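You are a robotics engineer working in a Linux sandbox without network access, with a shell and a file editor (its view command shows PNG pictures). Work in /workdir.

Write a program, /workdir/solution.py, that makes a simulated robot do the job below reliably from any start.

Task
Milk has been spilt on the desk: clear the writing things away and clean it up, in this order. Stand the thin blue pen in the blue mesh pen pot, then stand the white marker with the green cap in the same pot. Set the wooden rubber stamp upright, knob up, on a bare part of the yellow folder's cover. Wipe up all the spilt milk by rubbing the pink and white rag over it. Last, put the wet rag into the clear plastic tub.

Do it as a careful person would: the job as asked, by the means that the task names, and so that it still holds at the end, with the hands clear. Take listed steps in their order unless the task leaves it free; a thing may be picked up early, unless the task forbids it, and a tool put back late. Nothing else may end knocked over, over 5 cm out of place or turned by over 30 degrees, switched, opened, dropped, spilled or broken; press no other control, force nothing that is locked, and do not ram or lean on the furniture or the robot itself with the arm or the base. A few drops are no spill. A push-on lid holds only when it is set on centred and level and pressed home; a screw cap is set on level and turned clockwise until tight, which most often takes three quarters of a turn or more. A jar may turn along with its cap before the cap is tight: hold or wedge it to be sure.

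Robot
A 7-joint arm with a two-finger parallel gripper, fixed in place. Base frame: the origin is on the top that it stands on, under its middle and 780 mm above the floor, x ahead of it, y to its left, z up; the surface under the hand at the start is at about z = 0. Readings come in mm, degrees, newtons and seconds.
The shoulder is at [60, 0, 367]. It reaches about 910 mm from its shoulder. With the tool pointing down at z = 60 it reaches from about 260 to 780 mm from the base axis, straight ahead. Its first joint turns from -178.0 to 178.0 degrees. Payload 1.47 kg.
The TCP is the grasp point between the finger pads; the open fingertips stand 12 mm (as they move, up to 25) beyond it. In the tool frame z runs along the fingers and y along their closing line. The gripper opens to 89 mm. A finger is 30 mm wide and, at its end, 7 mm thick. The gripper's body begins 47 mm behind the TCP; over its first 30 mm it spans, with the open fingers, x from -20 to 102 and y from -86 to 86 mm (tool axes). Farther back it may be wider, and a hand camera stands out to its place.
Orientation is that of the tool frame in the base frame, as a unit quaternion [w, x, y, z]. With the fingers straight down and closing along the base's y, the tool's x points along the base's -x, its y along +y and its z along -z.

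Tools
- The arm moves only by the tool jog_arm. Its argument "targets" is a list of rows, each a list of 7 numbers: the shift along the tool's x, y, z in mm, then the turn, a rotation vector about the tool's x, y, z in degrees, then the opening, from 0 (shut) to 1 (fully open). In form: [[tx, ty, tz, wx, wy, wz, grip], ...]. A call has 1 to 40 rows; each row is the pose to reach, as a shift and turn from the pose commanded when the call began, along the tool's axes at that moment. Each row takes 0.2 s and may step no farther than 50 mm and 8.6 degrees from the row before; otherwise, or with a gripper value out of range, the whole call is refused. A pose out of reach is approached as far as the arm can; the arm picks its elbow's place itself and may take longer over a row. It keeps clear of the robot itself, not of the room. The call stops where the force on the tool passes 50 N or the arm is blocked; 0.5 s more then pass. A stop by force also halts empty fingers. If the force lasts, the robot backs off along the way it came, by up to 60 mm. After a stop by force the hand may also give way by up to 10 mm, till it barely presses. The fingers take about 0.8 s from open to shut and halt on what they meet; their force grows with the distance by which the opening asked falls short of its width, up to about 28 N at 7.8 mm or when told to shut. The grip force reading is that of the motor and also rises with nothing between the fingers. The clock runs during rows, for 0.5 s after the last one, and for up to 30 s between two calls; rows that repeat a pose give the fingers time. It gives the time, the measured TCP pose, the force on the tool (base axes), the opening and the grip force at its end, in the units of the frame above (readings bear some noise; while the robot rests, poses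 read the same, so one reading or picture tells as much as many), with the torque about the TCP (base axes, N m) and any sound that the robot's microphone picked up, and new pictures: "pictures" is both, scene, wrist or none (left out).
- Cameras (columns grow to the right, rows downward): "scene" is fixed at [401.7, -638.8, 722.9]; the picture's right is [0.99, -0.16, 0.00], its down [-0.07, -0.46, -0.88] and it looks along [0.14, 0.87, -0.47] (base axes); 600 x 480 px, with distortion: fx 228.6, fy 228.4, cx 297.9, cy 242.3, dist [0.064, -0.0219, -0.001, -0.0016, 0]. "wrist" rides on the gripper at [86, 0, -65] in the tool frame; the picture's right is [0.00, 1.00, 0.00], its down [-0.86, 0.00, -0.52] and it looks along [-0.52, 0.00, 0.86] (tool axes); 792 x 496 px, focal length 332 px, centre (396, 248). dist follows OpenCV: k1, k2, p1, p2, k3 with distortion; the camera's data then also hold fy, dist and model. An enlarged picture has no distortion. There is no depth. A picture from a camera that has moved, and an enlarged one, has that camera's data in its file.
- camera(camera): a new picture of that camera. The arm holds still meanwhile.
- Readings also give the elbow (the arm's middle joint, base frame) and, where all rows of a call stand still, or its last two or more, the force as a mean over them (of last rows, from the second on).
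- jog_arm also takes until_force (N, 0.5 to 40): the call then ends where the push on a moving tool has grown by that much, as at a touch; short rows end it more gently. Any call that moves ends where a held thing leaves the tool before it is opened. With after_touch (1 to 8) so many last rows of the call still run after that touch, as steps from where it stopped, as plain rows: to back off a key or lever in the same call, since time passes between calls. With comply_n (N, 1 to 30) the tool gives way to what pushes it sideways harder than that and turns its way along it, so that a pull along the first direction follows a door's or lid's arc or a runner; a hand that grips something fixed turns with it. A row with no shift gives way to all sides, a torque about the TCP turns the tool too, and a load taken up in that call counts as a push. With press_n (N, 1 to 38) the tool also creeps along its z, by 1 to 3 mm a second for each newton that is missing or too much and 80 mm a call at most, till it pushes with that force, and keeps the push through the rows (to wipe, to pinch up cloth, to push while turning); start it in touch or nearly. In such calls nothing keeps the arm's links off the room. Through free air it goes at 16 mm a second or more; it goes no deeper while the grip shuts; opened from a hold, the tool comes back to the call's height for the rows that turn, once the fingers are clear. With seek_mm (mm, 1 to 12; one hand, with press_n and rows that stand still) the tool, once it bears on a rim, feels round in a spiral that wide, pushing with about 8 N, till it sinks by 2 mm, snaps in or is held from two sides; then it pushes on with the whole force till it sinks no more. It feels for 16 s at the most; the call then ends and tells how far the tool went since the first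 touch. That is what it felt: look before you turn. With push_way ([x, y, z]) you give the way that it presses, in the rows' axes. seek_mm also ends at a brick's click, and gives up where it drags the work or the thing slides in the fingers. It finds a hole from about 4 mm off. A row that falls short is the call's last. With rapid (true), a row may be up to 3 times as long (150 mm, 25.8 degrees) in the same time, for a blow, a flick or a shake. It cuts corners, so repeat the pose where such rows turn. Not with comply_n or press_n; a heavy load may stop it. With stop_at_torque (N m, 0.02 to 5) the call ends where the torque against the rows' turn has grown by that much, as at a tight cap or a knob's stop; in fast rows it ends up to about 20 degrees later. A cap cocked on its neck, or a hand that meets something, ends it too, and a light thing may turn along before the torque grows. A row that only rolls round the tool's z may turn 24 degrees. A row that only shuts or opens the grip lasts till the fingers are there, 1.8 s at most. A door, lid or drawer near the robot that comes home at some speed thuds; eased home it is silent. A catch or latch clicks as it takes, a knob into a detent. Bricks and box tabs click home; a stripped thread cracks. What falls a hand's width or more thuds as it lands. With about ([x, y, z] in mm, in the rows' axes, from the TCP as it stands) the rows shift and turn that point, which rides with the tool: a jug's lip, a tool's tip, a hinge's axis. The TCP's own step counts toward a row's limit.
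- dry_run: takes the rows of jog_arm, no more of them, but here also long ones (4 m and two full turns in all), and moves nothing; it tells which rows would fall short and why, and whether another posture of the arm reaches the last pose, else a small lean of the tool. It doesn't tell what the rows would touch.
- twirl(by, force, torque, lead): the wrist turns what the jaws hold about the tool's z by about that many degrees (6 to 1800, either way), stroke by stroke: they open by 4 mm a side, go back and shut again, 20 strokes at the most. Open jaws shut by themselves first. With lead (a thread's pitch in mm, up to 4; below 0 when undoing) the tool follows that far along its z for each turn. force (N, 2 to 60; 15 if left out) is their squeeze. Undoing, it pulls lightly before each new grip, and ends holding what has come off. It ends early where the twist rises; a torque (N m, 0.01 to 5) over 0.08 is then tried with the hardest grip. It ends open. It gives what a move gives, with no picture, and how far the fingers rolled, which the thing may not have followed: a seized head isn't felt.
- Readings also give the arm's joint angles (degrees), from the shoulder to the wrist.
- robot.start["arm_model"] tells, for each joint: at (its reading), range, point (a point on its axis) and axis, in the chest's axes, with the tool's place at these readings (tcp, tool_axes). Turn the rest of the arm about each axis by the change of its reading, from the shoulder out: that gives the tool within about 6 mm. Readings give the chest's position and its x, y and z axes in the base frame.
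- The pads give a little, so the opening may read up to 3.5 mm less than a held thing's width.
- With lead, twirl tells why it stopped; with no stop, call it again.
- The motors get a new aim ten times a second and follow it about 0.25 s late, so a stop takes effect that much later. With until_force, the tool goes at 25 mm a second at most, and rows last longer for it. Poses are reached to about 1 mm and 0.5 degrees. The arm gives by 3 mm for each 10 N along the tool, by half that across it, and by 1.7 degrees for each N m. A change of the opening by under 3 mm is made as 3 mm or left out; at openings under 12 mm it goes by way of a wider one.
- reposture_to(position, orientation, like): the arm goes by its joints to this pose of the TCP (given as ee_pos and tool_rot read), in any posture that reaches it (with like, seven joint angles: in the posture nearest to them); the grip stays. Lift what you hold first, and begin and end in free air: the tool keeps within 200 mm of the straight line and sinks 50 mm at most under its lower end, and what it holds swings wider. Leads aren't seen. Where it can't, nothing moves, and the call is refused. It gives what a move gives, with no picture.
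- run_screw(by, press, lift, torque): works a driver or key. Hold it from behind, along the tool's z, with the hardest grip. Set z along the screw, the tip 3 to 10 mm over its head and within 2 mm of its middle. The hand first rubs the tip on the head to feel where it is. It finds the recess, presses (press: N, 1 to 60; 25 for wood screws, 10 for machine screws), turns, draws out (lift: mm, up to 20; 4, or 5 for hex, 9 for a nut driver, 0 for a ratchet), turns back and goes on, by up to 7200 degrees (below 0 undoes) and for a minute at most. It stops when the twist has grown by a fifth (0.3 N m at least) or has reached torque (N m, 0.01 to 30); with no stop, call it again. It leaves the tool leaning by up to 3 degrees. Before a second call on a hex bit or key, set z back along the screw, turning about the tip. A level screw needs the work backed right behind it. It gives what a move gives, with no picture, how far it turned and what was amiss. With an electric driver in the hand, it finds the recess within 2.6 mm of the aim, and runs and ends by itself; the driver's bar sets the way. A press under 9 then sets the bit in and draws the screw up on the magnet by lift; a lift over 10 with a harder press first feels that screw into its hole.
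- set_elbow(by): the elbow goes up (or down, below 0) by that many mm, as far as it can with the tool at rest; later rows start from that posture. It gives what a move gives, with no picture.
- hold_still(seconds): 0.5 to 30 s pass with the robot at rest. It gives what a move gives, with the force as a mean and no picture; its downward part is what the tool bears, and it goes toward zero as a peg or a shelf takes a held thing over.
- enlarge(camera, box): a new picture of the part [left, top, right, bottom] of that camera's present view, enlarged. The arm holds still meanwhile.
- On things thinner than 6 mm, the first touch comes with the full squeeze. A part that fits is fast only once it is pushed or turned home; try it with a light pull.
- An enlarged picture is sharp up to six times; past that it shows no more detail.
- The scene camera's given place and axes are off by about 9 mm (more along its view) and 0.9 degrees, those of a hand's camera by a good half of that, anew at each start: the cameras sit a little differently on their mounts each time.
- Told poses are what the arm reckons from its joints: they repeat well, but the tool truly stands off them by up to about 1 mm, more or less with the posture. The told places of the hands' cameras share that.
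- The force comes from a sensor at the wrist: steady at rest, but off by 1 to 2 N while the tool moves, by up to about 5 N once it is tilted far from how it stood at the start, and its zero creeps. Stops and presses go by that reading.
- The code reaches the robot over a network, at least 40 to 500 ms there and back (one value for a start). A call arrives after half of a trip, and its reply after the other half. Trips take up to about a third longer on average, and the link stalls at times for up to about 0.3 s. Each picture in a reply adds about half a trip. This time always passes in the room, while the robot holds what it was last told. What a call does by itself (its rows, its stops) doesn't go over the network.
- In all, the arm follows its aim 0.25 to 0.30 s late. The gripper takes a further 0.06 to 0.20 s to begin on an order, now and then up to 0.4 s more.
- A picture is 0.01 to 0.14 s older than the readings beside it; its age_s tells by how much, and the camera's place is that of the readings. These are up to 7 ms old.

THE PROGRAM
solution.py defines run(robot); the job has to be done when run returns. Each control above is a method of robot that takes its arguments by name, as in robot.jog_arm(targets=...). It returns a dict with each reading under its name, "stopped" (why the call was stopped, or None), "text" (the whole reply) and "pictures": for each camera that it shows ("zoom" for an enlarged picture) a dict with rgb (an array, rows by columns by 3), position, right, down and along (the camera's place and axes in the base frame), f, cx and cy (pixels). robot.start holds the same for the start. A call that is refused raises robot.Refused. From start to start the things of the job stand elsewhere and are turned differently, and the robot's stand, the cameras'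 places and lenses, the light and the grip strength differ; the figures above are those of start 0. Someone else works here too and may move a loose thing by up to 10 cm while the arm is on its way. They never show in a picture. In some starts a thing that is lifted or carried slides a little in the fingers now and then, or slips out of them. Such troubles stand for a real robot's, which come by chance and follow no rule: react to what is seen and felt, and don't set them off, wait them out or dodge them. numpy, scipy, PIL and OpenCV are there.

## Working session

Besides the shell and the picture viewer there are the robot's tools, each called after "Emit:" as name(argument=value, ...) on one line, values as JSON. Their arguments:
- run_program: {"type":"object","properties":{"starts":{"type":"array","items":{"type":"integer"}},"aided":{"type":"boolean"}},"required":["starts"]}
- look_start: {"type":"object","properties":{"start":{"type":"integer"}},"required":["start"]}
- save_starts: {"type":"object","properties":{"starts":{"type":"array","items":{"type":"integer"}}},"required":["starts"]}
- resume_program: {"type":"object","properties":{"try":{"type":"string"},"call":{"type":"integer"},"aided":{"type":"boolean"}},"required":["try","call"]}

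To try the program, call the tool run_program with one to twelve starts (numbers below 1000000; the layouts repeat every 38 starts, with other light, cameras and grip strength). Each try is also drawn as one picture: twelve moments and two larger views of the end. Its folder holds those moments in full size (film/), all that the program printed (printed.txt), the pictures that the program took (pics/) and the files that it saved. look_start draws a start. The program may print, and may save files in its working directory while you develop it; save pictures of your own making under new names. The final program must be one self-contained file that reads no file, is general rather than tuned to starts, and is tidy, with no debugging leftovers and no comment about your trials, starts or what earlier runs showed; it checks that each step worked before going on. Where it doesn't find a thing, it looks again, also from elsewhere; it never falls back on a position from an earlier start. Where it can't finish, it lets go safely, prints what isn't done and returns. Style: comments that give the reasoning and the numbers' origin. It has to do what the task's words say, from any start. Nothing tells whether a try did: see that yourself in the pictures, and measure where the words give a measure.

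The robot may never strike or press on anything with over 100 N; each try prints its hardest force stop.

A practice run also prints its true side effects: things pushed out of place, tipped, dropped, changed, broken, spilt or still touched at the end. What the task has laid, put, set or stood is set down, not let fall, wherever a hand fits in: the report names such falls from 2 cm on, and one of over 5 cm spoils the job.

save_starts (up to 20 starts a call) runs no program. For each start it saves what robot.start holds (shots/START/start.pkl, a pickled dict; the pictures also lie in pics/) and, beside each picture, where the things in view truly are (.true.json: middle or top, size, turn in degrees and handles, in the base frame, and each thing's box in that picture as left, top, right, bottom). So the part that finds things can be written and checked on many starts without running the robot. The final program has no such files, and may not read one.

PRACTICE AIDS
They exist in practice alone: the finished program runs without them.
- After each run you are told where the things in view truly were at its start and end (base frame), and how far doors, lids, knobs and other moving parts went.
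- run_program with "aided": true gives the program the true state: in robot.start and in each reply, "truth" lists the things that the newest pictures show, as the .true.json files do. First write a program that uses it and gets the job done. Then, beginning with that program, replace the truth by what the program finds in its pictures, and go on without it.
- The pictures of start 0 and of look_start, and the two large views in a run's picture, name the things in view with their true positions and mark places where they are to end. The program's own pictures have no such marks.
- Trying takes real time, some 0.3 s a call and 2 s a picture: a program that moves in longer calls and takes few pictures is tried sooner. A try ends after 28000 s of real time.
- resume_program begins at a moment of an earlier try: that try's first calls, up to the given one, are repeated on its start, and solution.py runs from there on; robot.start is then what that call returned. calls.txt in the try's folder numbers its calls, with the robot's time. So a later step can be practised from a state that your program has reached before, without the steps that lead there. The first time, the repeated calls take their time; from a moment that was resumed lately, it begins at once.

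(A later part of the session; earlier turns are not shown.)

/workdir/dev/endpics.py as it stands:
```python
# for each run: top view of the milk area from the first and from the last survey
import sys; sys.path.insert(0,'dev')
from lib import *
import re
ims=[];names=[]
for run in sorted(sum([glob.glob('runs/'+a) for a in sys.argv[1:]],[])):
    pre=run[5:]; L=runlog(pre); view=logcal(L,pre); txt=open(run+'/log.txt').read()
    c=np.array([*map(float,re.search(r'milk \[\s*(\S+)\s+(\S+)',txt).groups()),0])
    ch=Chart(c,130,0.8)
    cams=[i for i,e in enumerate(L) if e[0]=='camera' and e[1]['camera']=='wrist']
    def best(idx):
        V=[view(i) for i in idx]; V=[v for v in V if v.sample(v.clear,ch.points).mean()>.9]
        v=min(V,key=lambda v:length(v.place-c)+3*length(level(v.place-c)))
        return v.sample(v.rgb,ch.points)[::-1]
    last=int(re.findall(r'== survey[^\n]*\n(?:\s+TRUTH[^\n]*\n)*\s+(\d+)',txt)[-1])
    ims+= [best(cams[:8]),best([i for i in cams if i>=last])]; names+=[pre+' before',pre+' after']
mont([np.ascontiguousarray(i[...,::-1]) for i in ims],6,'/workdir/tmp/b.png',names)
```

Emit:
run_program(starts=[154,155,156,159,160,162,171,187], aided=true)

```text
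start 154: the program ran to its end; ended at 938 s after 560 calls; force stops 0; side effects: none; picture: runs/019_start154/film.png
truly, at the start (base frame, mm): pen middle [634.0, -106.0, 5.0], turned -22.0 degrees; pen pot middle [580.0, 38.0, 49.0], turned 176.0 degrees; marker pen middle [665.0, 96.0, 9.0], turned 85.0 degrees; rubber stamp middle [162.0, 88.0, 39.0], turned 162.0 degrees; yellow folder middle [553.0, 370.0, 25.0], turned 6.0 degrees; pink rag middle [817.0, 219.0, 8.0], its own corners [[751.0, 137.0, 1.0], [873.0, 185.0, 1.0], [892.0, 296.0, 5.0], [740.0, 297.0, 1.0]], 46% lying open; clear tub middle [316.0, 43.0, 30.0], turned 1.0 degrees
truly, at the end (base frame, mm): pen middle [593.0, 17.0, 72.0], turned 143.0 degrees; pen pot middle [580.0, 38.0, 49.0], turned 177.0 degrees; marker pen middle [570.0, 43.0, 68.0], turned -171.0 degrees; rubber stamp middle [659.0, 326.0, 63.0], turned 84.0 degrees; yellow folder middle [553.0, 370.0, 25.0], turned 6.0 degrees; pink rag middle [324.0, 31.0, 22.0], its own corners [[360.0, 31.0, 5.0], [344.0, 49.0, 5.0], [297.0, 29.0, 5.0], [302.0, 53.0, 5.0]], 13% lying open; clear tub middle [316.0, 43.0, 30.0], turned 1.0 degrees; near power lead middle [246.0, 236.0, 6.0]; near lead plug middle [267.0, 259.0, 20.0], turned 125.0 degrees; crumpled plastic bag middle [262.0, 246.0, 4.0], its own corners [[159.0, 159.0, 7.0], [348.0, 169.0, 0.0], [366.0, 330.0, 1.0], [166.0, 328.0, 0.0]], 80% lying open; video lead middle [446.0, 307.0, 4.0]; near lead connector middle [232.0, 304.0, 9.0], turned -84.0 degrees; near video lead plug middle [319.0, 337.0, 8.0], turned -98.0 degrees; top paper sheet middle [486.0, 339.0, 26.0], its own corners [[399.0, 224.0, 14.0], [594.0, 244.0, 16.0], [572.0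, 454.0, 37.0], [377.0, 433.0, 35.0]], 100% lying open; bottom paper sheet middle [487.0, 338.0, 25.0], its own corners [[397.0, 226.0, 14.0], [592.0, 239.0, 15.0], [578.0, 449.0, 36.0], [382.0, 436.0, 35.0]], 100% lying open; middle paper sheet middle [485.0, 340.0, 26.0], its own corners [[402.0, 222.0, 14.0], [596.0, 248.0, 17.0], [567.0, 457.0, 37.0], [373.0, 431.0, 35.0]], 100% lying open
truly, parts that move: computer power button slides from 0 (shut) to 2 (open) mm: -0 at the start, -0 to -0 on the way, -0 at the end; lower blue folder cover turns from 0 (shut) to 178 (open) degrees: -0 at the start, -0 to -0 on the way, -0 at the end; upper blue folder cover turns from 0 (shut) to 178 (open) degrees: -0 at the start, -0 to -0 on the way, -0 at the end; yellow folder cover turns from 0 (shut) to 178 (open) degrees: -0 at the start, -0 to -0 on the way, -0 at the end; left key slides from 0 (shut) to 3 (open) mm: -0 at the start, -0 to -0 on the way, -0 at the end; down key slides from 0 (shut) to 3 (open) mm: -0 at the start, -0 to -0 on the way, -0 at the end; right shift key slides from 0 (shut) to 3 (open) mm: -0 at the start, -0 to -0 on the way, -0 at the end; enter key slides from 0 (shut) to 3 (open) mm: -0 at the start, -0 to -0 on the way, -0 at the end
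Trying again: some milk is left
Trying again: some milk is left
The job is done.

start 155: the program ran to its end; ended at 379 s after 236 calls; force stops 0; side effects: none; picture: runs/019_start155/film.png
truly, at the start (base frame, mm): pen middle [455.0, -582.0, 5.0], turned 124.0 degrees; pen pot middle [405.0, -429.0, 49.0], turned -155.0 degrees; marker pen middle [477.0, -357.0, 9.0], turned -22.0 degrees; rubber stamp middle [81.0, -177.0, 39.0], turned -45.0 degrees; yellow folder middle [653.0, -129.0, 25.0], turned -39.0 degrees; pink rag middle [732.0, -422.0, 8.0], its own corners [[628.0, -434.0, 1.0], [748.0, -486.0, 1.0], [840.0, -421.0, 5.0], [733.0, -313.0, 1.0]], 46% lying open; clear tub middle [205.0, -266.0, 30.0], turned -69.0 degrees; computer case middle [579.0, 191.0, 145.0], turned -50.0 degrees; far lead connector middle [495.0, -2.0, 9.0], turned -137.0 degrees; near video lead plug middle [464.0, 13.0, 8.0], turned -143.0 degrees; far lead plug middle [533.0, 74.0, 20.0], turned 105.0 degrees; far power lead middle [512.0, 82.0, 6.0]; middle paper sheet middle [583.0, -102.0, 26.0], its own corners [[441.0, -127.0, 14.0], [597.0, -245.0, 17.0], [725.0, -77.0, 37.0], [569.0, 41.0, 35.0]], 100% lying open; top paper sheet middle [583.0, -104.0, 26.0], its own corners [[440.0, -124.0, 14.0], [593.0, -247.0, 16.0], [725.0, -83.0, 37.0], [573.0, 40.0, 35.0]], 100% lying open; bottom paper sheet middle [583.0, -105.0, 25.0], its own corners [[440.0, -120.0, 14.0], [588.0, -249.0, 15.0], [726.0, -90.0, 36.0], [579.0, 39.0, 35.0]], 100% lying open; small bubble wrap scrap middle [367.0, 78.0, 18.0], its own corners [[319.0, 51.0, 10.0], [391.0, 27.0, 29.0], [415.0, 105.0, 7.0], [341.0, 127.0, 3.0]], 95% lying open
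truly, at the end (base frame, mm): pen middle [392.0, -443.0, 70.0], turned -113.0 degrees; pen pot middle [405.0, -429.0, 49.0], turned -155.0 degrees; marker pen middle [421.0, -440.0, 72.0], turned -67.0 degrees; rubber stamp middle [706.0, -236.0, 63.0], turned 98.0 degrees; yellow folder middle [653.0, -129.0, 25.0], turned -39.0 degrees; pink rag middle [188.0, -272.0, 25.0], its own corners [[141.0, -302.0, 6.0], [212.0, -280.0, 5.0], [170.0, -240.0, 5.0], [186.0, -239.0, 18.0]], 13% lying open; clear tub middle [205.0, -266.0, 30.0], turned -69.0 degrees; near power lead middle [341.0, -7.0, 6.0]; near lead plug middle [372.0, -6.0, 20.0], turned 80.0 degrees; crumpled plastic bag middle [359.0, -11.0, 4.0], its own corners [[225.0, 0.0, 7.0], [365.0, -126.0, 0.0], [492.0, -26.0, 1.0], [350.0, 114.0, 0.0]], 80% lying open; video lead middle [533.0, -98.0, 4.0]; near lead connector middle [379.0, 52.0, 9.0], turned -129.0 degrees; near video lead plug middle [464.0, 13.0, 8.0], turned -143.0 degrees; top paper sheet middle [583.0, -104.0, 26.0], its own corners [[440.0, -124.0, 14.0], [593.0, -247.0, 16.0], [725.0, -83.0, 37.0], [573.0, 40.0, 35.0]], 100% lying open; bottom paper sheet middle [583.0, -106.0, 25.0], its own corners [[440.0, -121.0, 14.0], [588.0, -250.0, 15.0], [726.0, -91.0, 36.0], [579.0, 38.0, 35.0]], 100% lying open; middle paper sheet middle [583.0, -102.0, 26.0], its own corners [[441.0, -127.0, 14.0], [597.0, -246.0, 17.0], [725.0, -77.0, 37.0], [569.0, 41.0, 35.0]], 100% lying open
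truly, parts that move: computer power button slides from 0 (shut) to 2 (open) mm: -0 at the start, -0 to -0 on the way, -0 at the end; lower blue folder cover turns from 0 (shut) to 178 (open) degrees: -0 at the start, -0 to -0 on the way, -0 at the end; upper blue folder cover turns from 0 (shut) to 178 (open) degrees: -0 at the start, -0 to -0 on the way, -0 at the end; yellow folder cover turns from 0 (shut) to 178 (open) degrees: -0 at the start, -0 to -0 on the way, -0 at the end; down key slides from 0 (shut) to 3 (open) mm: -0 at the start, -0 to -0 on the way, -0 at the end; up key slides from 0 (shut) to 3 (open) mm: -0 at the start, -0 to -0 on the way, -0 at the end; right ctrl key slides from 0 (shut) to 3 (open) mm: -0 at the start, -0 to 1.6 on the way, 0 at the end; right shift key slides from 0 (shut) to 3 (open) mm: -0 at the start, -0 to -0 on the way, -0 at the end
The job is done.

start 156: the program ran to its end; ended at 580 s after 343 calls; force stops 0; side effects: none; picture: runs/019_start156/film.png
truly, at the start (base frame, mm): pen middle [549.0, -657.0, 5.0], turned 147.0 degrees; pen pot middle [402.0, -411.0, 49.0], turned -88.0 degrees; marker pen middle [490.0, -498.0, 9.0], turned -110.0 degrees; rubber stamp middle [108.0, -182.0, 39.0], turned 62.0 degrees; yellow folder middle [688.0, -164.0, 25.0], turned -39.0 degrees; pink rag middle [768.0, -458.0, 8.0], its own corners [[663.0, -469.0, 1.0], [783.0, -521.0, 1.0], [875.0, -456.0, 5.0], [769.0, -348.0, 1.0]], 46% lying open; clear tub middle [467.0, -295.0, 30.0], turned 45.0 degrees; near lead plug middle [407.0, -41.0, 20.0], turned 80.0 degrees; near power lead middle [377.0, -42.0, 6.0]; crumpled plastic bag middle [395.0, -46.0, 4.0], its own corners [[261.0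, -35.0, 7.0], [401.0, -162.0, 0.0], [527.0, -61.0, 1.0], [385.0, 79.0, 0.0]], 80% lying open; video lead middle [568.0, -133.0, 4.0]; top paper sheet middle [618.0, -139.0, 26.0], its own corners [[476.0, -159.0, 14.0], [628.0, -283.0, 16.0], [761.0, -119.0, 37.0], [608.0, 5.0, 35.0]], 100% lying open; bottom paper sheet middle [619.0, -141.0, 25.0], its own corners [[476.0, -156.0, 14.0], [623.0, -285.0, 15.0], [762.0, -125.0, 36.0], [614.0, 3.0, 35.0]], 100% lying open; middle paper sheet middle [618.0, -137.0, 26.0], its own corners [[477.0, -162.0, 14.0], [633.0, -281.0, 17.0], [760.0, -113.0, 37.0], [604.0, 6.0, 35.0]], 100% lying open; near video lead plug middle [499.0, -23.0, 8.0], turned -143.0 degrees; near lead connector middle [414.0, 16.0, 9.0], turned -129.0 degrees
truly, at the end (base frame, mm): pen middle [378.0, -425.0, 74.0], turned -161.0 degrees; pen pot middle [402.0, -411.0, 49.0], turned -88.0 degrees; marker pen middle [397.0, -412.0, 66.0], turned -179.0 degrees; rubber stamp middle [721.0, -275.0, 62.0], turned -142.0 degrees; yellow folder middle [688.0, -164.0, 25.0], turned -39.0 degrees; pink rag middle [465.0, -306.0, 25.0], its own corners [[485.0, -307.0, 5.0], [453.0, -299.0, 7.0], [427.0, -287.0, 6.0], [467.0, -308.0, 5.0]], 16% lying open; clear tub middle [467.0, -296.0, 30.0], turned 45.0 degrees; lower blue folder cover middle [662.0, -204.0, 16.0], turned to -0.0 degrees (shut 0.0, open 178.0); lower blue folder middle [662.0, -204.0, 14.0], turned -41.0 degrees; video lead middle [568.0, -133.0, 4.0]; upper blue folder cover middle [668.0, -188.0, 21.0], turned to -0.0 degrees (shut 0.0, open 178.0); upper blue folder middle [667.0, -189.0, 19.0], turned -41.0 degrees; bottom paper sheet middle [619.0, -141.0, 25.0], its own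 corners [[475.0, -156.0, 14.0], [623.0, -285.0, 15.0], [762.0, -125.0, 36.0], [614.0, 3.0, 35.0]], 100% lying open; top paper sheet middle [618.0, -139.0, 26.0], its own corners [[476.0, -159.0, 14.0], [628.0, -283.0, 16.0], [761.0, -119.0, 37.0], [608.0, 5.0, 35.0]], 100% lying open; middle paper sheet middle [618.0, -138.0, 26.0], its own corners [[477.0, -162.0, 14.0], [633.0, -281.0, 17.0], [760.0, -113.0, 37.0], [604.0, 6.0, 35.0]], 100% lying open; yellow folder cover middle [689.0, -164.0, 27.0], turned to -0.0 degrees (shut 0.0, open 178.0)
truly, parts that move: computer power button slides from 0 (shut) to 2 (open) mm: -0 at the start, -0 to -0 on the way, -0 at the end; lower blue folder cover turns from 0 (shut) to 178 (open) degrees: -0 at the start, -0 to -0 on the way, -0 at the end; upper blue folder cover turns from 0 (shut) to 178 (open) degrees: -0 at the start, -0 to -0 on the way, -0 at the end; yellow folder cover turns from 0 (shut) to 178 (open) degrees: -0 at the start, -0 to -0 on the way, -0 at the end; right key slides from 0 (shut) to 3 (open) mm: -0 at the start, -0 to -0 on the way, -0 at the end; right shift key slides from 0 (shut) to 3 (open) mm: -0 at the start, -0 to 0.2 on the way, -0 at the end; left key slides from 0 (shut) to 3 (open) mm: -0 at the start, -0 to -0 on the way, -0 at the end; enter key slides from 0 (shut) to 3 (open) mm: -0 at the start, -0 to -0 on the way, -0 at the end
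Trying again: the arm was stopped: stopped in row 8: the held thing left the tool; the commanded pose is now the measured one
Trying again: the rag isn't seen in the tub
The job is done.

start 159: the program ran to its end; ended at 442 s after 248 calls; force stops 0; side effects: none; picture: runs/019_start159/film.png
truly, at the start (base frame, mm): pen middle [502.0, -581.0, 5.0], turned -56.0 degrees; pen pot middle [247.0, -371.0, 49.0], turned -14.0 degrees; marker pen middle [546.0, -420.0, 9.0], turned 45.0 degrees; rubber stamp middle [173.0, -74.0, 39.0], turned -152.0 degrees; yellow folder middle [688.0, -164.0, 25.0], turned -39.0 degrees; pink rag middle [768.0, -458.0, 8.0], its own corners [[663.0, -469.0, 1.0], [783.0, -522.0, 1.0], [875.0, -456.0, 5.0], [768.0, -348.0, 1.0]], 46% lying open; clear tub middle [403.0, -304.0, 30.0], turned -45.0 degrees; near power lead middle [377.0, -42.0, 6.0]; near lead plug middle [407.0, -41.0, 20.0], turned 80.0 degrees; crumpled plastic bag middle [395.0, -46.0, 4.0], its own corners [[261.0, -35.0, 7.0], [401.0, -162.0, 0.0], [527.0, -61.0, 1.0], [385.0, 79.0, 0.0]], 80% lying open; near lead connector middle [414.0, 16.0, 9.0], turned -129.0 degrees; small bubble wrap scrap middle [403.0, 42.0, 18.0], its own corners [[354.0, 15.0, 10.0], [427.0, -9.0, 29.0], [450.0, 70.0, 7.0], [376.0, 91.0, 3.0]], 95% lying open; near video lead plug middle [499.0, -23.0, 8.0], turned -143.0 degrees; video lead middle [568.0, -133.0, 4.0]; far lead connector middle [530.0, -37.0, 9.0], turned -137.0 degrees; top paper sheet middle [618.0, -139.0, 26.0], its own corners [[476.0, -159.0, 14.0], [628.0, -283.0, 16.0], [761.0, -119.0, 37.0], [608.0, 5.0, 35.0]], 100% lying open
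truly, at the end (base frame, mm): pen middle [229.0, -391.0, 74.0], turned 44.0 degrees; pen pot middle [247.0, -371.0, 49.0], turned -14.0 degrees; marker pen middle [247.0, -362.0, 72.0], turned 53.0 degrees; rubber stamp middle [724.0, -277.0, 62.0], turned -34.0 degrees; yellow folder middle [688.0, -165.0, 25.0], turned -39.0 degrees; pink rag middle [394.0, -316.0, 22.0], its own corners [[364.0, -353.0, 5.0], [397.0, -320.0, 5.0], [393.0, -304.0, 5.0], [367.0, -310.0, 5.0]], 17% lying open; clear tub middle [403.0, -304.0, 30.0], turned -45.0 degrees; near power lead middle [377.0, -42.0, 6.0]; near lead plug middle [407.0, -41.0, 20.0], turned 80.0 degrees; crumpled plastic bag middle [395.0, -46.0, 4.0], its own corners [[261.0, -35.0, 7.0], [401.0, -162.0, 0.0], [527.0, -61.0, 1.0], [385.0, 79.0, 0.0]], 80% lying open; near lead connector middle [414.0, 16.0, 9.0], turned -129.0 degrees; small bubble wrap scrap middle [403.0, 42.0, 18.0], its own corners [[354.0, 15.0, 10.0], [427.0, -9.0, 29.0], [450.0, 70.0, 7.0], [376.0, 91.0, 3.0]], 95% lying open; near video lead plug middle [499.0, -23.0, 8.0], turned -143.0 degrees; video lead middle [568.0, -133.0, 4.0]; far lead connector middle [530.0, -37.0, 9.0], turned -137.0 degrees; top paper sheet middle [618.0, -139.0, 26.0], its own corners [[476.0, -159.0, 14.0], [628.0, -283.0, 16.0], [761.0, -119.0, 37.0], [608.0, 5.0, 35.0]], 100% lying open
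truly, parts that move: computer power button slides from 0 (shut) to 2 (open) mm: -0 at the start, -0 to -0 on the way, -0 at the end; lower blue folder cover turns from 0 (shut) to 178 (open) degrees: -0 at the start, -0 to -0 on the way, -0 at the end; upper blue folder cover turns from 0 (shut) to 178 (open) degrees: -0 at the start, -0 to -0 on the way, -0 at the end; yellow folder cover turns from 0 (shut) to 178 (open) degrees: -0 at the start, -0 to -0 on the way, -0 at the end; left key slides from 0 (shut) to 3 (open) mm: -0 at the start, -0 to -0 on the way, -0 at the end; down key slides from 0 (shut) to 3 (open) mm: -0 at the start, -0 to -0 on the way, -0 at the end; right ctrl key slides from 0 (shut) to 3 (open) mm: -0 at the start, -0 to 0.9 on the way, 0 at the end; right shift key slides from 0 (shut) to 3 (open) mm: -0 at the start, -0 to -0 on the way, -0 at the end
Trying again: the pen isn't seen where it belongs
The job is done.

start 160: the program ran to its end; ended at 397 s after 236 calls; force stops 0; side effects: none; picture: runs/019_start160/film.png
truly, at the start (base frame, mm): pen middle [665.0, -95.0, 5.0], turned 0.0 degrees; pen pot middle [567.0, -13.0, 49.0], turned 10.0 degrees; marker pen middle [639.0, 17.0, 9.0], turned 92.0 degrees; rubber stamp middle [175.0, 91.0, 39.0], turned -118.0 degrees; yellow folder middle [553.0, 370.0, 25.0], turned 6.0 degrees; pink rag middle [817.0, 219.0, 8.0], its own corners [[751.0, 137.0, 1.0], [873.0, 185.0, 1.0], [892.0, 296.0, 5.0], [740.0, 297.0, 1.0]], 46% lying open; clear tub middle [450.0, 70.0, 30.0], turned 0.0 degrees; computer case middle [275.0, 544.0, 145.0], turned -5.0 degrees; document wallet middle [250.0, 750.0, 474.0], turned -3.0 degrees; document wallet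 middle [254.0, 750.0, 482.0], turned 0.0 degrees; far lead connector middle [351.0, 349.0, 9.0], turned -92.0 degrees; document wallet middle [258.0, 750.0, 490.0], turned 3.0 degrees; far lead plug middle [325.0, 429.0, 20.0], turned 150.0 degrees; middle paper sheet middle [485.0, 340.0, 26.0], its own corners [[402.0, 222.0, 14.0], [596.0, 248.0, 17.0], [567.0, 458.0, 37.0], [373.0, 431.0, 35.0]], 100% lying open; top paper sheet middle [485.0, 339.0, 26.0], its own corners [[399.0, 224.0, 14.0], [594.0, 244.0, 16.0], [572.0, 454.0, 37.0], [377.0, 433.0, 35.0]], 100% lying open; bottom paper sheet middle [487.0, 338.0, 25.0], its own corners [[396.0, 226.0, 14.0], [592.0, 239.0, 15.0], [578.0, 450.0, 36.0], [382.0, 436.0, 35.0]], 100% lying open
truly, at the end (base frame, mm): pen middle [574.0, -37.0, 73.0], turned 110.0 degrees; pen pot middle [567.0, -13.0, 49.0], turned 11.0 degrees; marker pen middle [562.0, -18.0, 65.0], turned -141.0 degrees; rubber stamp middle [654.0, 314.0, 62.0], turned 28.0 degrees; yellow folder middle [553.0, 370.0, 25.0], turned 6.0 degrees; pink rag middle [445.0, 67.0, 21.0], its own corners [[445.0, 65.0, 5.0], [418.0, 54.0, 5.0], [489.0, 42.0, 10.0], [477.0, 77.0, 5.0]], 18% lying open; clear tub middle [450.0, 70.0, 30.0], turned 0.0 degrees; near power lead middle [246.0, 236.0, 6.0]; near lead plug middle [267.0, 259.0, 20.0], turned 125.0 degrees; crumpled plastic bag middle [262.0, 246.0, 4.0], its own corners [[159.0, 159.0, 7.0], [348.0, 169.0, 0.0], [366.0, 330.0, 1.0], [166.0, 328.0, 0.0]], 80% lying open; video lead middle [446.0, 307.0, 4.0]; near lead connector middle [232.0, 304.0, 9.0], turned -84.0 degrees; near video lead plug middle [319.0, 337.0, 8.0], turned -98.0 degrees; top paper sheet middle [486.0, 339.0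, 26.0], its own corners [[399.0, 224.0, 14.0], [594.0, 244.0, 16.0], [572.0, 454.0, 37.0], [377.0, 433.0, 35.0]], 100% lying open; bottom paper sheet middle [487.0, 338.0, 25.0], its own corners [[396.0, 226.0, 14.0], [592.0, 239.0, 15.0], [578.0, 449.0, 36.0], [382.0, 436.0, 35.0]], 100% lying open; middle paper sheet middle [485.0, 340.0, 26.0], its own corners [[402.0, 222.0, 14.0], [596.0, 248.0, 17.0], [567.0, 458.0, 37.0], [373.0, 431.0, 35.0]], 100% lying open
truly, parts that move: right monitor screen turns from 0 (shut) to 16 (open) degrees: -0 at the start, -0 to -0 on the way, -0 at the end; computer power button slides from 0 (shut) to 2 (open) mm: -0 at the start, -0 to -0 on the way, -0 at the end; lower blue folder cover turns from 0 (shut) to 178 (open) degrees: -0 at the start, -0 to -0 on the way, -0 at the end; upper blue folder cover turns from 0 (shut) to 178 (open) degrees: -0 at the start, -0 to -0 on the way, -0 at the end; yellow folder cover turns from 0 (shut) to 178 (open) degrees: -0 at the start, -0 to -0 on the way, -0 at the end; down key slides from 0 (shut) to 3 (open) mm: -0 at the start, -0 to -0 on the way, -0 at the end; up key slides from 0 (shut) to 3 (open) mm: -0 at the start, -0 to -0 on the way, -0 at the end; left key slides from 0 (shut) to 3 (open) mm: -0 at the start, -0 to -0 on the way, -0 at the end
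The job is done.

start 162: the program ran to its end; ended at 446 s after 278 calls; force stops 0; side effects: none; picture: runs/019_start162/film.png
truly, at the start (base frame, mm): pen middle [516.0, -602.0, 5.0], turned -22.0 degrees; pen pot middle [393.0, -408.0, 49.0], turned 31.0 degrees; marker pen middle [495.0, -328.0, 9.0], turned -96.0 degrees; rubber stamp middle [296.0, -380.0, 39.0], turned -142.0 degrees; yellow folder middle [653.0, -129.0, 25.0], turned -39.0 degrees; pink rag middle [732.0, -422.0, 8.0], its own corners [[628.0, -434.0, 1.0], [748.0, -486.0, 1.0], [840.0, -421.0, 5.0], [733.0, -313.0, 1.0]], 46% lying open; clear tub middle [368.0, -269.0, 30.0], turned -45.0 degrees; near lead plug middle [372.0, -6.0, 20.0], turned 80.0 degrees; near power lead middle [341.0, -7.0, 6.0]; crumpled plastic bag middle [359.0, -11.0, 4.0], its own corners [[225.0, 0.0, 7.0], [365.0, -126.0, 0.0], [492.0, -26.0, 1.0], [350.0, 114.0, 0.0]], 80% lying open; small bubble wrap scrap middle [367.0, 78.0, 18.0], its own corners [[319.0, 51.0, 10.0], [391.0, 27.0, 29.0], [415.0, 105.0, 7.0], [341.0, 127.0, 3.0]], 95% lying open; near lead connector middle [379.0, 52.0, 9.0], turned -129.0 degrees; near video lead plug middle [464.0, 13.0, 8.0], turned -143.0 degrees; computer case middle [579.0, 191.0, 145.0], turned -50.0 degrees; far lead connector middle [495.0, -2.0, 9.0], turned -137.0 degrees; video lead middle [533.0, -98.0, 4.0]
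truly, at the end (base frame, mm): pen middle [371.0, -422.0, 73.0], turned 38.0 degrees; pen pot middle [393.0, -408.0, 49.0], turned 31.0 degrees; marker pen middle [381.0, -407.0, 67.0], turned -179.0 degrees; rubber stamp middle [694.0, -243.0, 62.0], turned -125.0 degrees; yellow folder middle [653.0, -129.0, 25.0], turned -39.0 degrees; pink rag middle [350.0, -270.0, 22.0], its own corners [[339.0, -306.0, 5.0], [342.0, -278.0, 5.0], [350.0, -240.0, 5.0], [329.0, -251.0, 18.0]], 13% lying open; clear tub middle [368.0, -269.0, 30.0], turned -45.0 degrees; near power lead middle [341.0, -7.0, 6.0]; near lead plug middle [372.0, -6.0, 20.0], turned 80.0 degrees; crumpled plastic bag middle [359.0, -11.0, 4.0], its own corners [[225.0, 0.0, 7.0], [365.0, -126.0, 0.0], [492.0, -26.0, 1.0], [350.0, 114.0, 0.0]], 80% lying open; video lead middle [533.0, -98.0, 4.0]; near lead connector middle [379.0, 52.0, 9.0], turned -129.0 degrees; near video lead plug middle [464.0, 13.0, 8.0], turned -143.0 degrees; top paper sheet middle [583.0, -104.0, 26.0], its own corners [[440.0, -124.0, 14.0], [593.0, -247.0, 16.0], [725.0, -83.0, 37.0], [573.0, 40.0, 35.0]], 100% lying open; bottom paper sheet middle [583.0, -106.0, 25.0], its own corners [[440.0, -121.0, 14.0], [588.0, -250.0, 15.0], [726.0, -91.0, 36.0], [579.0, 38.0, 35.0]], 100% lying open; middle paper sheet middle [583.0, -102.0, 26.0], its own corners [[441.0, -127.0, 14.0], [597.0, -245.0, 17.0], [725.0, -77.0, 37.0], [568.0, 41.0, 35.0]], 100% lying open
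truly, parts that move: computer power button slides from 0 (shut) to 2 (open) mm: -0 at the start, -0 to -0 on the way, -0 at the end; lower blue folder cover turns from 0 (shut) to 178 (open) degrees: -0 at the start, -0 to -0 on the way, -0 at the end; upper blue folder cover turns from 0 (shut) to 178 (open) degrees: -0 at the start, -0 to -0 on the way, -0 at the end; yellow folder cover turns from 0 (shut) to 178 (open) degrees: -0 at the start, -0 to -0 on the way, -0 at the end; left key slides from 0 (shut) to 3 (open) mm: -0 at the start, -0 to -0 on the way, -0 at the end; enter key slides from 0 (shut) to 3 (open) mm: -0 at the start, -0 to -0 on the way, -0 at the end; down key slides from 0 (shut) to 3 (open) mm: -0 at the start, -0 to -0 on the way, -0 at the end; right monitor screen turns from 0 (shut) to 16 (open) degrees: -0 at the start, -0 to -0 on the way, -0 at the end
Trying again: the arm was stopped: stopped in row 12: the held thing left the tool; the commanded pose is now the measured one
The job is done.

start 171: the program ran to its end; ended at 416 s after 251 calls; force stops 0; side effects: none; picture: runs/019_start171/film.png
truly, at the start (base frame, mm): pen middle [501.0, -589.0, 5.0], turned -40.0 degrees; pen pot middle [226.0, -353.0, 49.0], turned 49.0 degrees; marker pen middle [532.0, -378.0, 9.0], turned 133.0 degrees; rubber stamp middle [155.0, -185.0, 39.0], turned -118.0 degrees; yellow folder middle [653.0, -129.0, 25.0], turned -39.0 degrees; pink rag middle [732.0, -423.0, 8.0], its own corners [[628.0, -434.0, 1.0], [748.0, -486.0, 1.0], [840.0, -421.0, 5.0], [733.0, -313.0, 1.0]], 46% lying open; clear tub middle [359.0, -385.0, 30.0], turned -41.0 degrees; top paper sheet middle [583.0, -104.0, 26.0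], its own corners [[440.0, -124.0, 14.0], [593.0, -247.0, 16.0], [725.0, -83.0, 37.0], [573.0, 40.0, 35.0]], 100% lying open; middle paper sheet middle [583.0, -102.0, 26.0], its own corners [[441.0, -127.0, 14.0], [597.0, -246.0, 17.0], [725.0, -78.0, 37.0], [569.0, 41.0, 35.0]], 100% lying open; video lead middle [533.0, -98.0, 4.0]; bottom paper sheet middle [583.0, -106.0, 25.0], its own corners [[440.0, -121.0, 14.0], [588.0, -249.0, 15.0], [726.0, -90.0, 36.0], [579.0, 38.0, 35.0]], 100% lying open; near lead plug middle [372.0, -6.0, 20.0], turned 80.0 degrees; crumpled plastic bag middle [359.0, -11.0, 4.0], its own corners [[225.0, 0.0, 7.0], [365.0, -126.0, 0.0], [492.0, -26.0, 1.0], [350.0, 114.0, 0.0]], 80% lying open; near video lead plug middle [464.0, 12.0, 8.0], turned -143.0 degrees; near power lead middle [341.0, -7.0, 6.0]; far lead connector middle [495.0, -2.0, 9.0], turned -137.0 degrees
truly, at the end (base frame, mm): pen middle [229.0, -357.0, 62.0], turned 129.0 degrees; pen pot middle [226.0, -353.0, 49.0], turned 49.0 degrees; marker pen middle [214.0, -372.0, 72.0], turned 151.0 degrees; rubber stamp middle [683.0, -240.0, 62.0], turned 42.0 degrees; yellow folder middle [653.0, -129.0, 25.0], turned -39.0 degrees; pink rag middle [353.0, -403.0, 23.0], its own corners [[374.0, -434.0, 7.0], [374.0, -418.0, 5.0], [330.0, -375.0, 5.0], [330.0, -380.0, 9.0]], 14% lying open; clear tub middle [359.0, -385.0, 30.0], turned -41.0 degrees; near power lead middle [341.0, -7.0, 6.0]; near lead plug middle [372.0, -6.0, 20.0], turned 80.0 degrees; crumpled plastic bag middle [359.0, -11.0, 4.0], its own corners [[225.0, 0.0, 7.0], [365.0, -126.0, 0.0], [492.0, -26.0, 1.0], [350.0, 114.0, 0.0]], 80% lying open; video lead middle [533.0, -98.0, 4.0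]; near lead connector middle [379.0, 51.0, 9.0], turned -129.0 degrees; near video lead plug middle [464.0, 12.0, 8.0], turned -143.0 degrees; top paper sheet middle [583.0, -104.0, 26.0], its own corners [[440.0, -124.0, 14.0], [593.0, -247.0, 16.0], [725.0, -83.0, 37.0], [573.0, 40.0, 35.0]], 100% lying open; bottom paper sheet middle [583.0, -106.0, 25.0], its own corners [[440.0, -121.0, 14.0], [588.0, -250.0, 15.0], [726.0, -91.0, 36.0], [579.0, 38.0, 35.0]], 100% lying open; middle paper sheet middle [583.0, -102.0, 26.0], its own corners [[441.0, -127.0, 14.0], [597.0, -246.0, 17.0], [725.0, -78.0, 37.0], [569.0, 41.0, 35.0]], 100% lying open
truly, parts that move: computer power button slides from 0 (shut) to 2 (open) mm: -0 at the start, -0 to -0 on the way, -0 at the end; lower blue folder cover turns from 0 (shut) to 178 (open) degrees: -0 at the start, -0 to -0 on the way, -0 at the end; upper blue folder cover turns from 0 (shut) to 178 (open) degrees: -0 at the start, -0 to -0 on the way, -0 at the end; yellow folder cover turns from 0 (shut) to 178 (open) degrees: -0 at the start, -0 to -0 on the way, -0 at the end; right ctrl key slides from 0 (shut) to 3 (open) mm: -0 at the start, -0 to -0 on the way, 0 at the end; down key slides from 0 (shut) to 3 (open) mm: -0 at the start, -0 to -0 on the way, -0 at the end; up key slides from 0 (shut) to 3 (open) mm: -0 at the start, -0 to -0 on the way, -0 at the end; left key slides from 0 (shut) to 3 (open) mm: -0 at the start, -0 to -0 on the way, -0 at the end
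Trying again: the pen isn't seen where it belongs
The job is done.

start 187: the program ran to its end; ended at 443 s after 280 calls; force stops 0; side effects: none; picture: runs/019_start187/film.png
truly, at the start (base frame, mm): pen middle [697.0, -78.0, 5.0], turned 130.0 degrees; pen pot middle [416.0, -83.0, 49.0], turned 53.0 degrees; marker pen middle [574.0, 94.0, 9.0], turned -44.0 degrees; rubber stamp middle [157.0, -10.0, 39.0], turned 82.0 degrees; yellow folder middle [553.0, 370.0, 25.0], turned 6.0 degrees; pink rag middle [817.0, 219.0, 8.0], its own corners [[751.0, 137.0, 1.0], [873.0, 185.0, 1.0], [892.0, 296.0, 5.0], [740.0, 297.0, 1.0]], 46% lying open; clear tub middle [450.0, 70.0, 30.0], turned 0.0 degrees; video lead middle [446.0, 307.0, 4.0]; top paper sheet middle [485.0, 339.0, 26.0], its own corners [[399.0, 224.0, 14.0], [594.0, 244.0, 16.0], [572.0, 454.0, 37.0], [377.0, 433.0, 35.0]], 100% lying open; bottom paper sheet middle [487.0, 338.0, 25.0], its own corners [[396.0, 226.0, 14.0], [592.0, 239.0, 15.0], [578.0, 450.0, 36.0], [382.0, 436.0, 35.0]], 100% lying open; middle paper sheet middle [485.0, 340.0, 26.0], its own corners [[402.0, 222.0, 14.0], [596.0, 248.0, 17.0], [567.0, 458.0, 37.0], [373.0, 431.0, 35.0]], 100% lying open; near lead plug middle [267.0, 259.0, 20.0], turned 125.0 degrees; lower blue folder cover middle [562.0, 324.0, 16.0], turned to -0.0 degrees (shut 0.0, open 178.0); lower blue folder middle [563.0, 323.0, 14.0], turned 4.0 degrees; crumpled plastic bag middle [262.0, 246.0, 4.0], its own corners [[159.0, 159.0, 7.0], [348.0, 169.0, 0.0], [366.0, 330.0, 1.0], [166.0, 328.0, 0.0]], 80% lying open; near power lead middle [246.0, 236.0, 6.0]
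truly, at the end (base frame, mm): pen middle [422.0, -86.0, 62.0], turned 177.0 degrees; pen pot middle [416.0, -83.0, 49.0], turned 53.0 degrees; marker pen middle [396.0, -63.0, 74.0], turned -135.0 degrees; rubber stamp middle [673.0, 322.0, 62.0], turned -122.0 degrees; yellow folder middle [553.0, 370.0, 25.0], turned 6.0 degrees; pink rag middle [454.0, 57.0, 25.0], its own corners [[472.0, 41.0, 10.0], [426.0, 53.0, 5.0], [464.0, 73.0, 5.0], [421.0, 47.0, 9.0]], 12% lying open; clear tub middle [450.0, 70.0, 30.0], turned 0.0 degrees; near power lead middle [246.0, 236.0, 6.0]; near lead plug middle [267.0, 259.0, 20.0], turned 125.0 degrees; crumpled plastic bag middle [262.0, 246.0, 4.0], its own corners [[159.0, 159.0, 7.0], [348.0, 169.0, 0.0], [366.0, 330.0, 1.0], [166.0, 328.0, 0.0]], 80% lying open; video lead middle [446.0, 307.0, 4.0]; near lead connector middle [232.0, 304.0, 9.0], turned -84.0 degrees; near video lead plug middle [319.0, 337.0, 8.0], turned -98.0 degrees; top paper sheet middle [486.0, 339.0, 26.0], its own corners [[399.0, 224.0, 14.0], [594.0, 244.0, 16.0], [572.0, 454.0, 37.0], [377.0, 433.0, 36.0]], 100% lying open; bottom paper sheet middle [487.0, 338.0, 25.0], its own corners [[396.0, 226.0, 14.0], [592.0, 239.0, 15.0], [578.0, 449.0, 36.0], [382.0, 436.0, 35.0]], 100% lying open; middle paper sheet middle [485.0, 340.0, 26.0], its own corners [[402.0, 222.0, 14.0], [596.0, 248.0, 17.0], [567.0, 457.0, 37.0], [373.0, 431.0, 35.0]], 100% lying open
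truly, parts that move: lower blue folder cover turns from 0 (shut) to 178 (open) degrees: -0 at the start, -0 to -0 on the way, -0 at the end; computer power button slides from 0 (shut) to 2 (open) mm: -0 at the start, -0 to -0 on the way, -0 at the end; upper blue folder cover turns from 0 (shut) to 178 (open) degrees: -0 at the start, -0 to -0 on the way, -0 at the end; yellow folder cover turns from 0 (shut) to 178 (open) degrees: -0 at the start, -0 to -0 on the way, -0 at the end; down key slides from 0 (shut) to 3 (open) mm: -0 at the start, -0 to -0 on the way, -0 at the end; up key slides from 0 (shut) to 3 (open) mm: -0 at the start, -0 to -0 on the way, -0 at the end; left key slides from 0 (shut) to 3 (open) mm: -0 at the start, -0 to -0 on the way, -0 at the end; right ctrl key slides from 0 (shut) to 3 (open) mm: 0 at the start, 0 to 0 on the way, 0 at the end
Trying again: the arm was stopped: stopped in row 4: the held thing left the tool; the commanded pose is now the measured one
Trying again: the pen isn't seen where it belongs
The job is done.
```

```bash
cd /workdir; grep -n "milk seen\|Trying\|== rub\|strokes\|Traceback\|== survey\|== pinch" runs/019_start154/log.txt | cut -c1-190; grep -l Traceback runs/019_*/log.txt; python3 dev/endpics.py '019_*'
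```

```text
2:== survey 
191:      milk seen 3 views [([754.0, 48.0], 11843), ([758.0, 145.0], 31)]
192:== pinch_rag 
204:== rub 
215:      strokes 71 hub [743.1  55.4   0. ] tilt 6 az 60 closing 30 joints [   3.   65.    0.   67.    7.   45. -122.] drawn in 18
226:      strokes 69 hub [743.1  55.4   0. ] tilt 6 az 60 closing 30 joints [   3.   65.    0.   67.    7.   45. -122.] drawn in 18
242:      milk seen 3 views [([726.0, -29.0], 4987), ([679.0, 30.0], 268), ([669.0, -25.0], 87)]
243:== rub 
256:      strokes 48 hub [713.1 -19.6   0. ] tilt 6 az 160 closing -30 joints [ -2.  67.   0.  62.   2.  57. -64.] drawn in 11
265:      strokes 43 hub [713.1 -19.6   0. ] tilt 6 az 160 closing -30 joints [ -2.  67.   0.  62.   2.  57. -64.] drawn in 11
278:      milk seen 3 views [([687.0, -24.0], 2918), ([654.0, 43.0], 643), ([702.0, -68.0], 243), ([666.0, 15.0], 31)]
279:== rub 
292:      strokes 40 hub [683.1  -4.6   0. ] tilt 14 az 160 closing -120 joints [-2. 68. -0. 59.  5. 67. 25.] drawn in 37
301:      strokes 44 hub [683.1  -4.6   0. ] tilt 14 az 160 closing -120 joints [-2. 68. -0. 59.  5. 67. 25.] drawn in 31
314:      milk seen 3 views [([696.0, 1.0], 8862)]
315:== rub 
327:      strokes 55 hub [698.1  -4.6   0. ] tilt 14 az 140 closing -60 joints [ -3.  69.   0.  56.   9.  66. -37.] drawn in 15
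338:      strokes 51 hub [698.1  -4.6   0. ] tilt 14 az 140 closing -60 joints [ -3.  69.   0.  56.   9.  66. -37.] drawn in 28
351:      milk seen 3 views [([694.0, -34.0], 3675)]
352:== rub 
363:      strokes 35 hub [698.1 -34.6   0. ] tilt 14 az 120 closing 0 joints [  -7.   66.    0.   64.   13.   60. -105.] drawn in 5
370:      strokes 33 hub [698.1 -34.6   0. ] tilt 14 az 120 closing 0 joints [  -7.   66.    0.   64.   13.   60. -105.] drawn in 5
381:      milk seen 3 views [([699.0, -45.0], 3031)]
382:== rub 
395:      strokes 30 hub [698.1 -49.6   0. ] tilt 6 az 80 closing 0 joints [  -6.   58.    0.   80.    9.   42. -103.] drawn in 5
402:      strokes 30 hub [698.1 -49.6   0. ] tilt 6 az 80 closing 0 joints [  -6.   58.    0.   80.    9.   42. -103.] drawn in 0
413:      milk seen 3 views [([705.0, -50.0], 2362), ([670.0, -30.0], 87), ([702.0, -20.0], 62), ([667.0, -48.0], 50)]
414:== rub 
427:      strokes 31 hub [698.1 -49.6   0. ] tilt 6 az 100 closing 0 joints [  -6.   60.    0.   77.    8.   46. -102.] drawn in 0
434:      strokes 31 hub [698.1 -49.6   0. ] tilt 6 az 100 closing 0 joints [  -6.   60.    0.   77.    8.   46. -102.] drawn in 0
445:      milk seen 3 views [([699.0, -43.0], 2500), ([682.0, 17.0], 200)]
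446:== rub 
459:      strokes 29 hub [698.1 -34.6   0. ] tilt 6 az 120 closing 0 joints [ -5.  61.   0.  74.   7.  49. -99.] drawn in 10
466:      strokes 31 hub [698.1 -34.6   0. ] tilt 6 az 120 closing 0 joints [ -5.  61.   0.  74.   7.  49. -99.] drawn in 16
477:      milk seen 3 views [([699.0, -60.0], 1006), ([684.0, -31.0], 187), ([659.0, -5.0], 81), ([708.0, -21.0], 50)]
478:== rub 
491:      strokes 29 hub [683.1 -34.6   0. ] tilt 14 az 100 closing 0 joints [  -8.   59.   -0.   78.   18.   49. -110.] drawn in 8
498:      strokes 29 hub [683.1 -34.6   0. ] tilt 14 az 100 closing 0 joints [  -8.   59.   -0.   78.   18.   49. -110.] drawn in 4
509:      milk seen 3 views [([698.0, -57.0], 1250)]
510:== rub 
523:      strokes 22 hub [698.1 -49.6   0. ] tilt 6 az 80 closing 0 joints [  -6.   58.    0.   80.    9.   42. -103.] drawn in 0
530:      strokes 20 hub [698.1 -49.6   0. ] tilt 6 az 80 closing 0 joints [  -6.   58.    0.   80.    9.   42. -103.] drawn in 0
541:      milk seen 3 views [([697.0, -55.0], 1475), ([715.0, -19.0], 62)]
542:Trying again: some milk is left
546:== survey rag
588:      milk seen 3 views [([651.0, 28.0], 31)]
589:Trying again: some milk is left
593:== survey rag
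636:      milk seen 3 views []
656:== survey 
```

```bash
cd /workdir && for s in 155 159; do echo $s; awk '/== put  folder/{f=1} f{print} /== pinch_rag/{if(f)exit}' runs/019_start$s/log.txt | cut -c1-150 | grep -v "camera\|enlarge\|dry_run" | head -34; done
```

```text
155
== put  folder
      TRUTH rubber stamp [81.0, -176.0, 94.0] -> [701.0, -239.0, 97.0]
  125 t205 jog_arm 23  [ 694.9 -234.4  130. ] F[0.8 0.2 0.3] w30.7  
      grip stamp [14.8  0.  30.6] z[-0.64, 0.0, -0.77] [(0.17, 0.8), (0.24, 0.28)] truth [16.3  2.7 30.5]
  128 t207 jog_arm 1  [ 693.5 -234.7  126.5] F[ 0.9 -0.5 -0.4] w30.7  
      TRUTH rubber stamp [700.0, -239.0, 94.0] -> [700.0, -238.0, 67.0]
  129 t209 jog_arm 6 {'until_force': 5} [ 693.7 -233.3   99.9] F[ 1.2 -0.6  0. ] w30.7  
  130 t210 hold_st  {'seconds': 0.5} [ 693.9 -233.1  100.2] F[ 1.3 -0.6  0. ] w30.7  
  131 t211 jog_arm 4  [ 694.  -233.3   99.2] F[ 1.2 -0.3 -0.1] w30.7  
  132 t213 jog_arm 4  [ 693.9 -233.3   99.1] F[ 1.3 -0.4 -0.1] w30.7  
  133 t214 jog_arm 4  [ 694.  -233.3   97.8] F[ 1.5 -0.5 -0.3] w30.7  
  134 t216 jog_arm 4  [ 694.  -233.3   97.2] F[ 1.2 -0.3  0.4] w30.7  
  135 t218 jog_arm 4  [ 693.9 -233.3   97.1] F[ 1.1 -0.4  0.3] w30.7  
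  136 t219 jog_arm 4  [ 694.  -233.3   96.5] F[ 1.2 -0.1  0.7] w30.7  
  137 t220 jog_arm 4  [ 693.8 -233.4   95.5] F[ 0.9 -0.5  1.4] w30.7  
      TRUTH rubber stamp [700.0, -238.0, 63.0] -> [706.0, -236.0, 63.0]
  139 t222 jog_arm 1  [ 693.6 -233.1   94.7] F[ 0.9 -0.2 -0.1] w51.2  
  140 t224 jog_arm 6  [ 693.1 -233.   165. ] F[ 1.1 -0.1  0.2] w51.2  
  141 t226 jog_arm 1  [ 693.  -233.3  165.1] F[ 1.2 -0.4  0.1] w89.0  
  142 t227 repostu   [ 686.9 -201.4  373.2] F[ 1.8 -0.4  0.5] w89.0  
  143 t229 repostu   [ 652.3 -185.4  251.8] F[1.2 0.1 0.5] w89.0  
  145 t231 repostu   [ 652.3 -286.1  252.1] F[ 1.5 -0.2  0.6] w89.0  
  147 t233 repostu   [ 583.7 -207.4  224.9] F[ 2.  -0.8  0.7] w89.0  
      fit stamp 3v 0.80 at [ 705.  -233.4   62.2] z[-0.06, -0.08, 0.99] err [-1.   2.6 -0.8] 0.9s
  149 t237 repostu   [ 409.4 -338.7  232.5] F[ 2.  -1.2  0.7] w89.0  
  151 t240 repostu   [ 500.8 -252.8  199.2] F[ 1.8 -1.2  0.1] w89.0  
      milk seen 3 views [([567.0, -496.0], 11787), ([635.0, -432.0], 31)]
== pinch_rag 
159
== put  folder
      TRUTH rubber stamp [172.0, -73.0, 94.0] -> [724.0, -275.0, 97.0]
  141 t250 jog_arm 19  [ 721.1 -268.9  130.3] F[ 0.1  0.  -0.5] w30.8  
      grip stamp [14.6  0.  30.9] z[-0.64, 0.0, -0.77] [(0.33, 0.8), (0.43, 0.33)] truth [14.1 -0.8 29.8]
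  144 t253 jog_arm 1  [ 721.1 -268.9  131.8] F[ 0.2  0.2 -0.5] w30.8  
      TRUTH rubber stamp [724.0, -275.0, 98.0] -> [725.0, -275.0, 70.0]
  145 t255 jog_arm 6 {'until_force': 5} [ 721.5 -268.6  103.4] F[-0.2 -0.1 -0.4] w30.8  
  146 t256 hold_st  {'seconds': 0.5} [ 721.4 -268.7  103.4] F[ 0.2 -0.4 -0.6] w30.8  
  147 t258 jog_arm 4  [ 721.4 -268.8  102.2] F[-0.1 -0.2 -0.6] w30.8  
  148 t259 jog_arm 4  [ 721.4 -268.8  102.1] F[-0.2 -0.2 -0.7] w30.8  
  149 t261 jog_arm 4  [ 721.4 -268.9  101.1] F[-0.2  0.1 -0.4] w30.8  
  150 t263 jog_arm 4  [ 722.3 -268.3   99.8] F[ 0.1  0.1 -0.6] w30.8  
  151 t264 jog_arm 4  [ 722.3 -268.3   99.7] F[-0.2  0.2 -0.5] w30.8  
  152 t266 jog_arm 4  [ 722.3 -268.4   98.9] F[ 0.1  0.  -0.4] w30.8  
  153 t268 jog_arm 4  [ 722.5 -268.5   97.6] F[-0.1  0.  -0.3] w30.8  
  154 t269 jog_arm 4  [ 722.5 -268.5   97.5] F[-0.1 -0.1 -0.2] w30.8  
  155 t271 jog_arm 4  [ 722.4 -268.3   97.1] F[0.  0.3 0.7] w30.8  
  157 t273 jog_arm 1  [ 722.1 -268.3   96.8] F[0.4 0.2 0. ] w51.1  
  158 t275 jog_arm 6  [ 721.6 -268.6  165.6] F[ 0.3 -0.3  0. ] w51.1  
  159 t277 jog_arm 1  [ 722.  -268.4  165.9] F[ 0.3 -0.2  0. ] w88.7  
  160 t279 repostu   [ 680.3 -221.8  251.8] F[-0.1 -0.4 -0.3] w88.7  
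  162 t281 repostu   [ 680.3 -322.5  251.2] F[ 0.8  0.5 -0.3] w88.7  
  164 t285 repostu   [ 612.3 -301.1  225.4] F[ 1.  -0.1 -0.3] w88.7  
      fit stamp 3v 0.79 at [ 723.4 -279.9   57.3] z[-0.07, -0.04, 1.0] err [-0.6 -2.9 -4.7] 1.0s
  166 t289 repostu   [ 385.9 -590.6  232.5] F[ 0.2 -0.1  0.5] w88.7  
  168 t293 repostu   [ 489.9 -340.8  232.2] F[0.4 0.  0.5] w88.7  
      milk seen 3 views [([602.0, -534.0], 11862)]
== pinch_rag 
```

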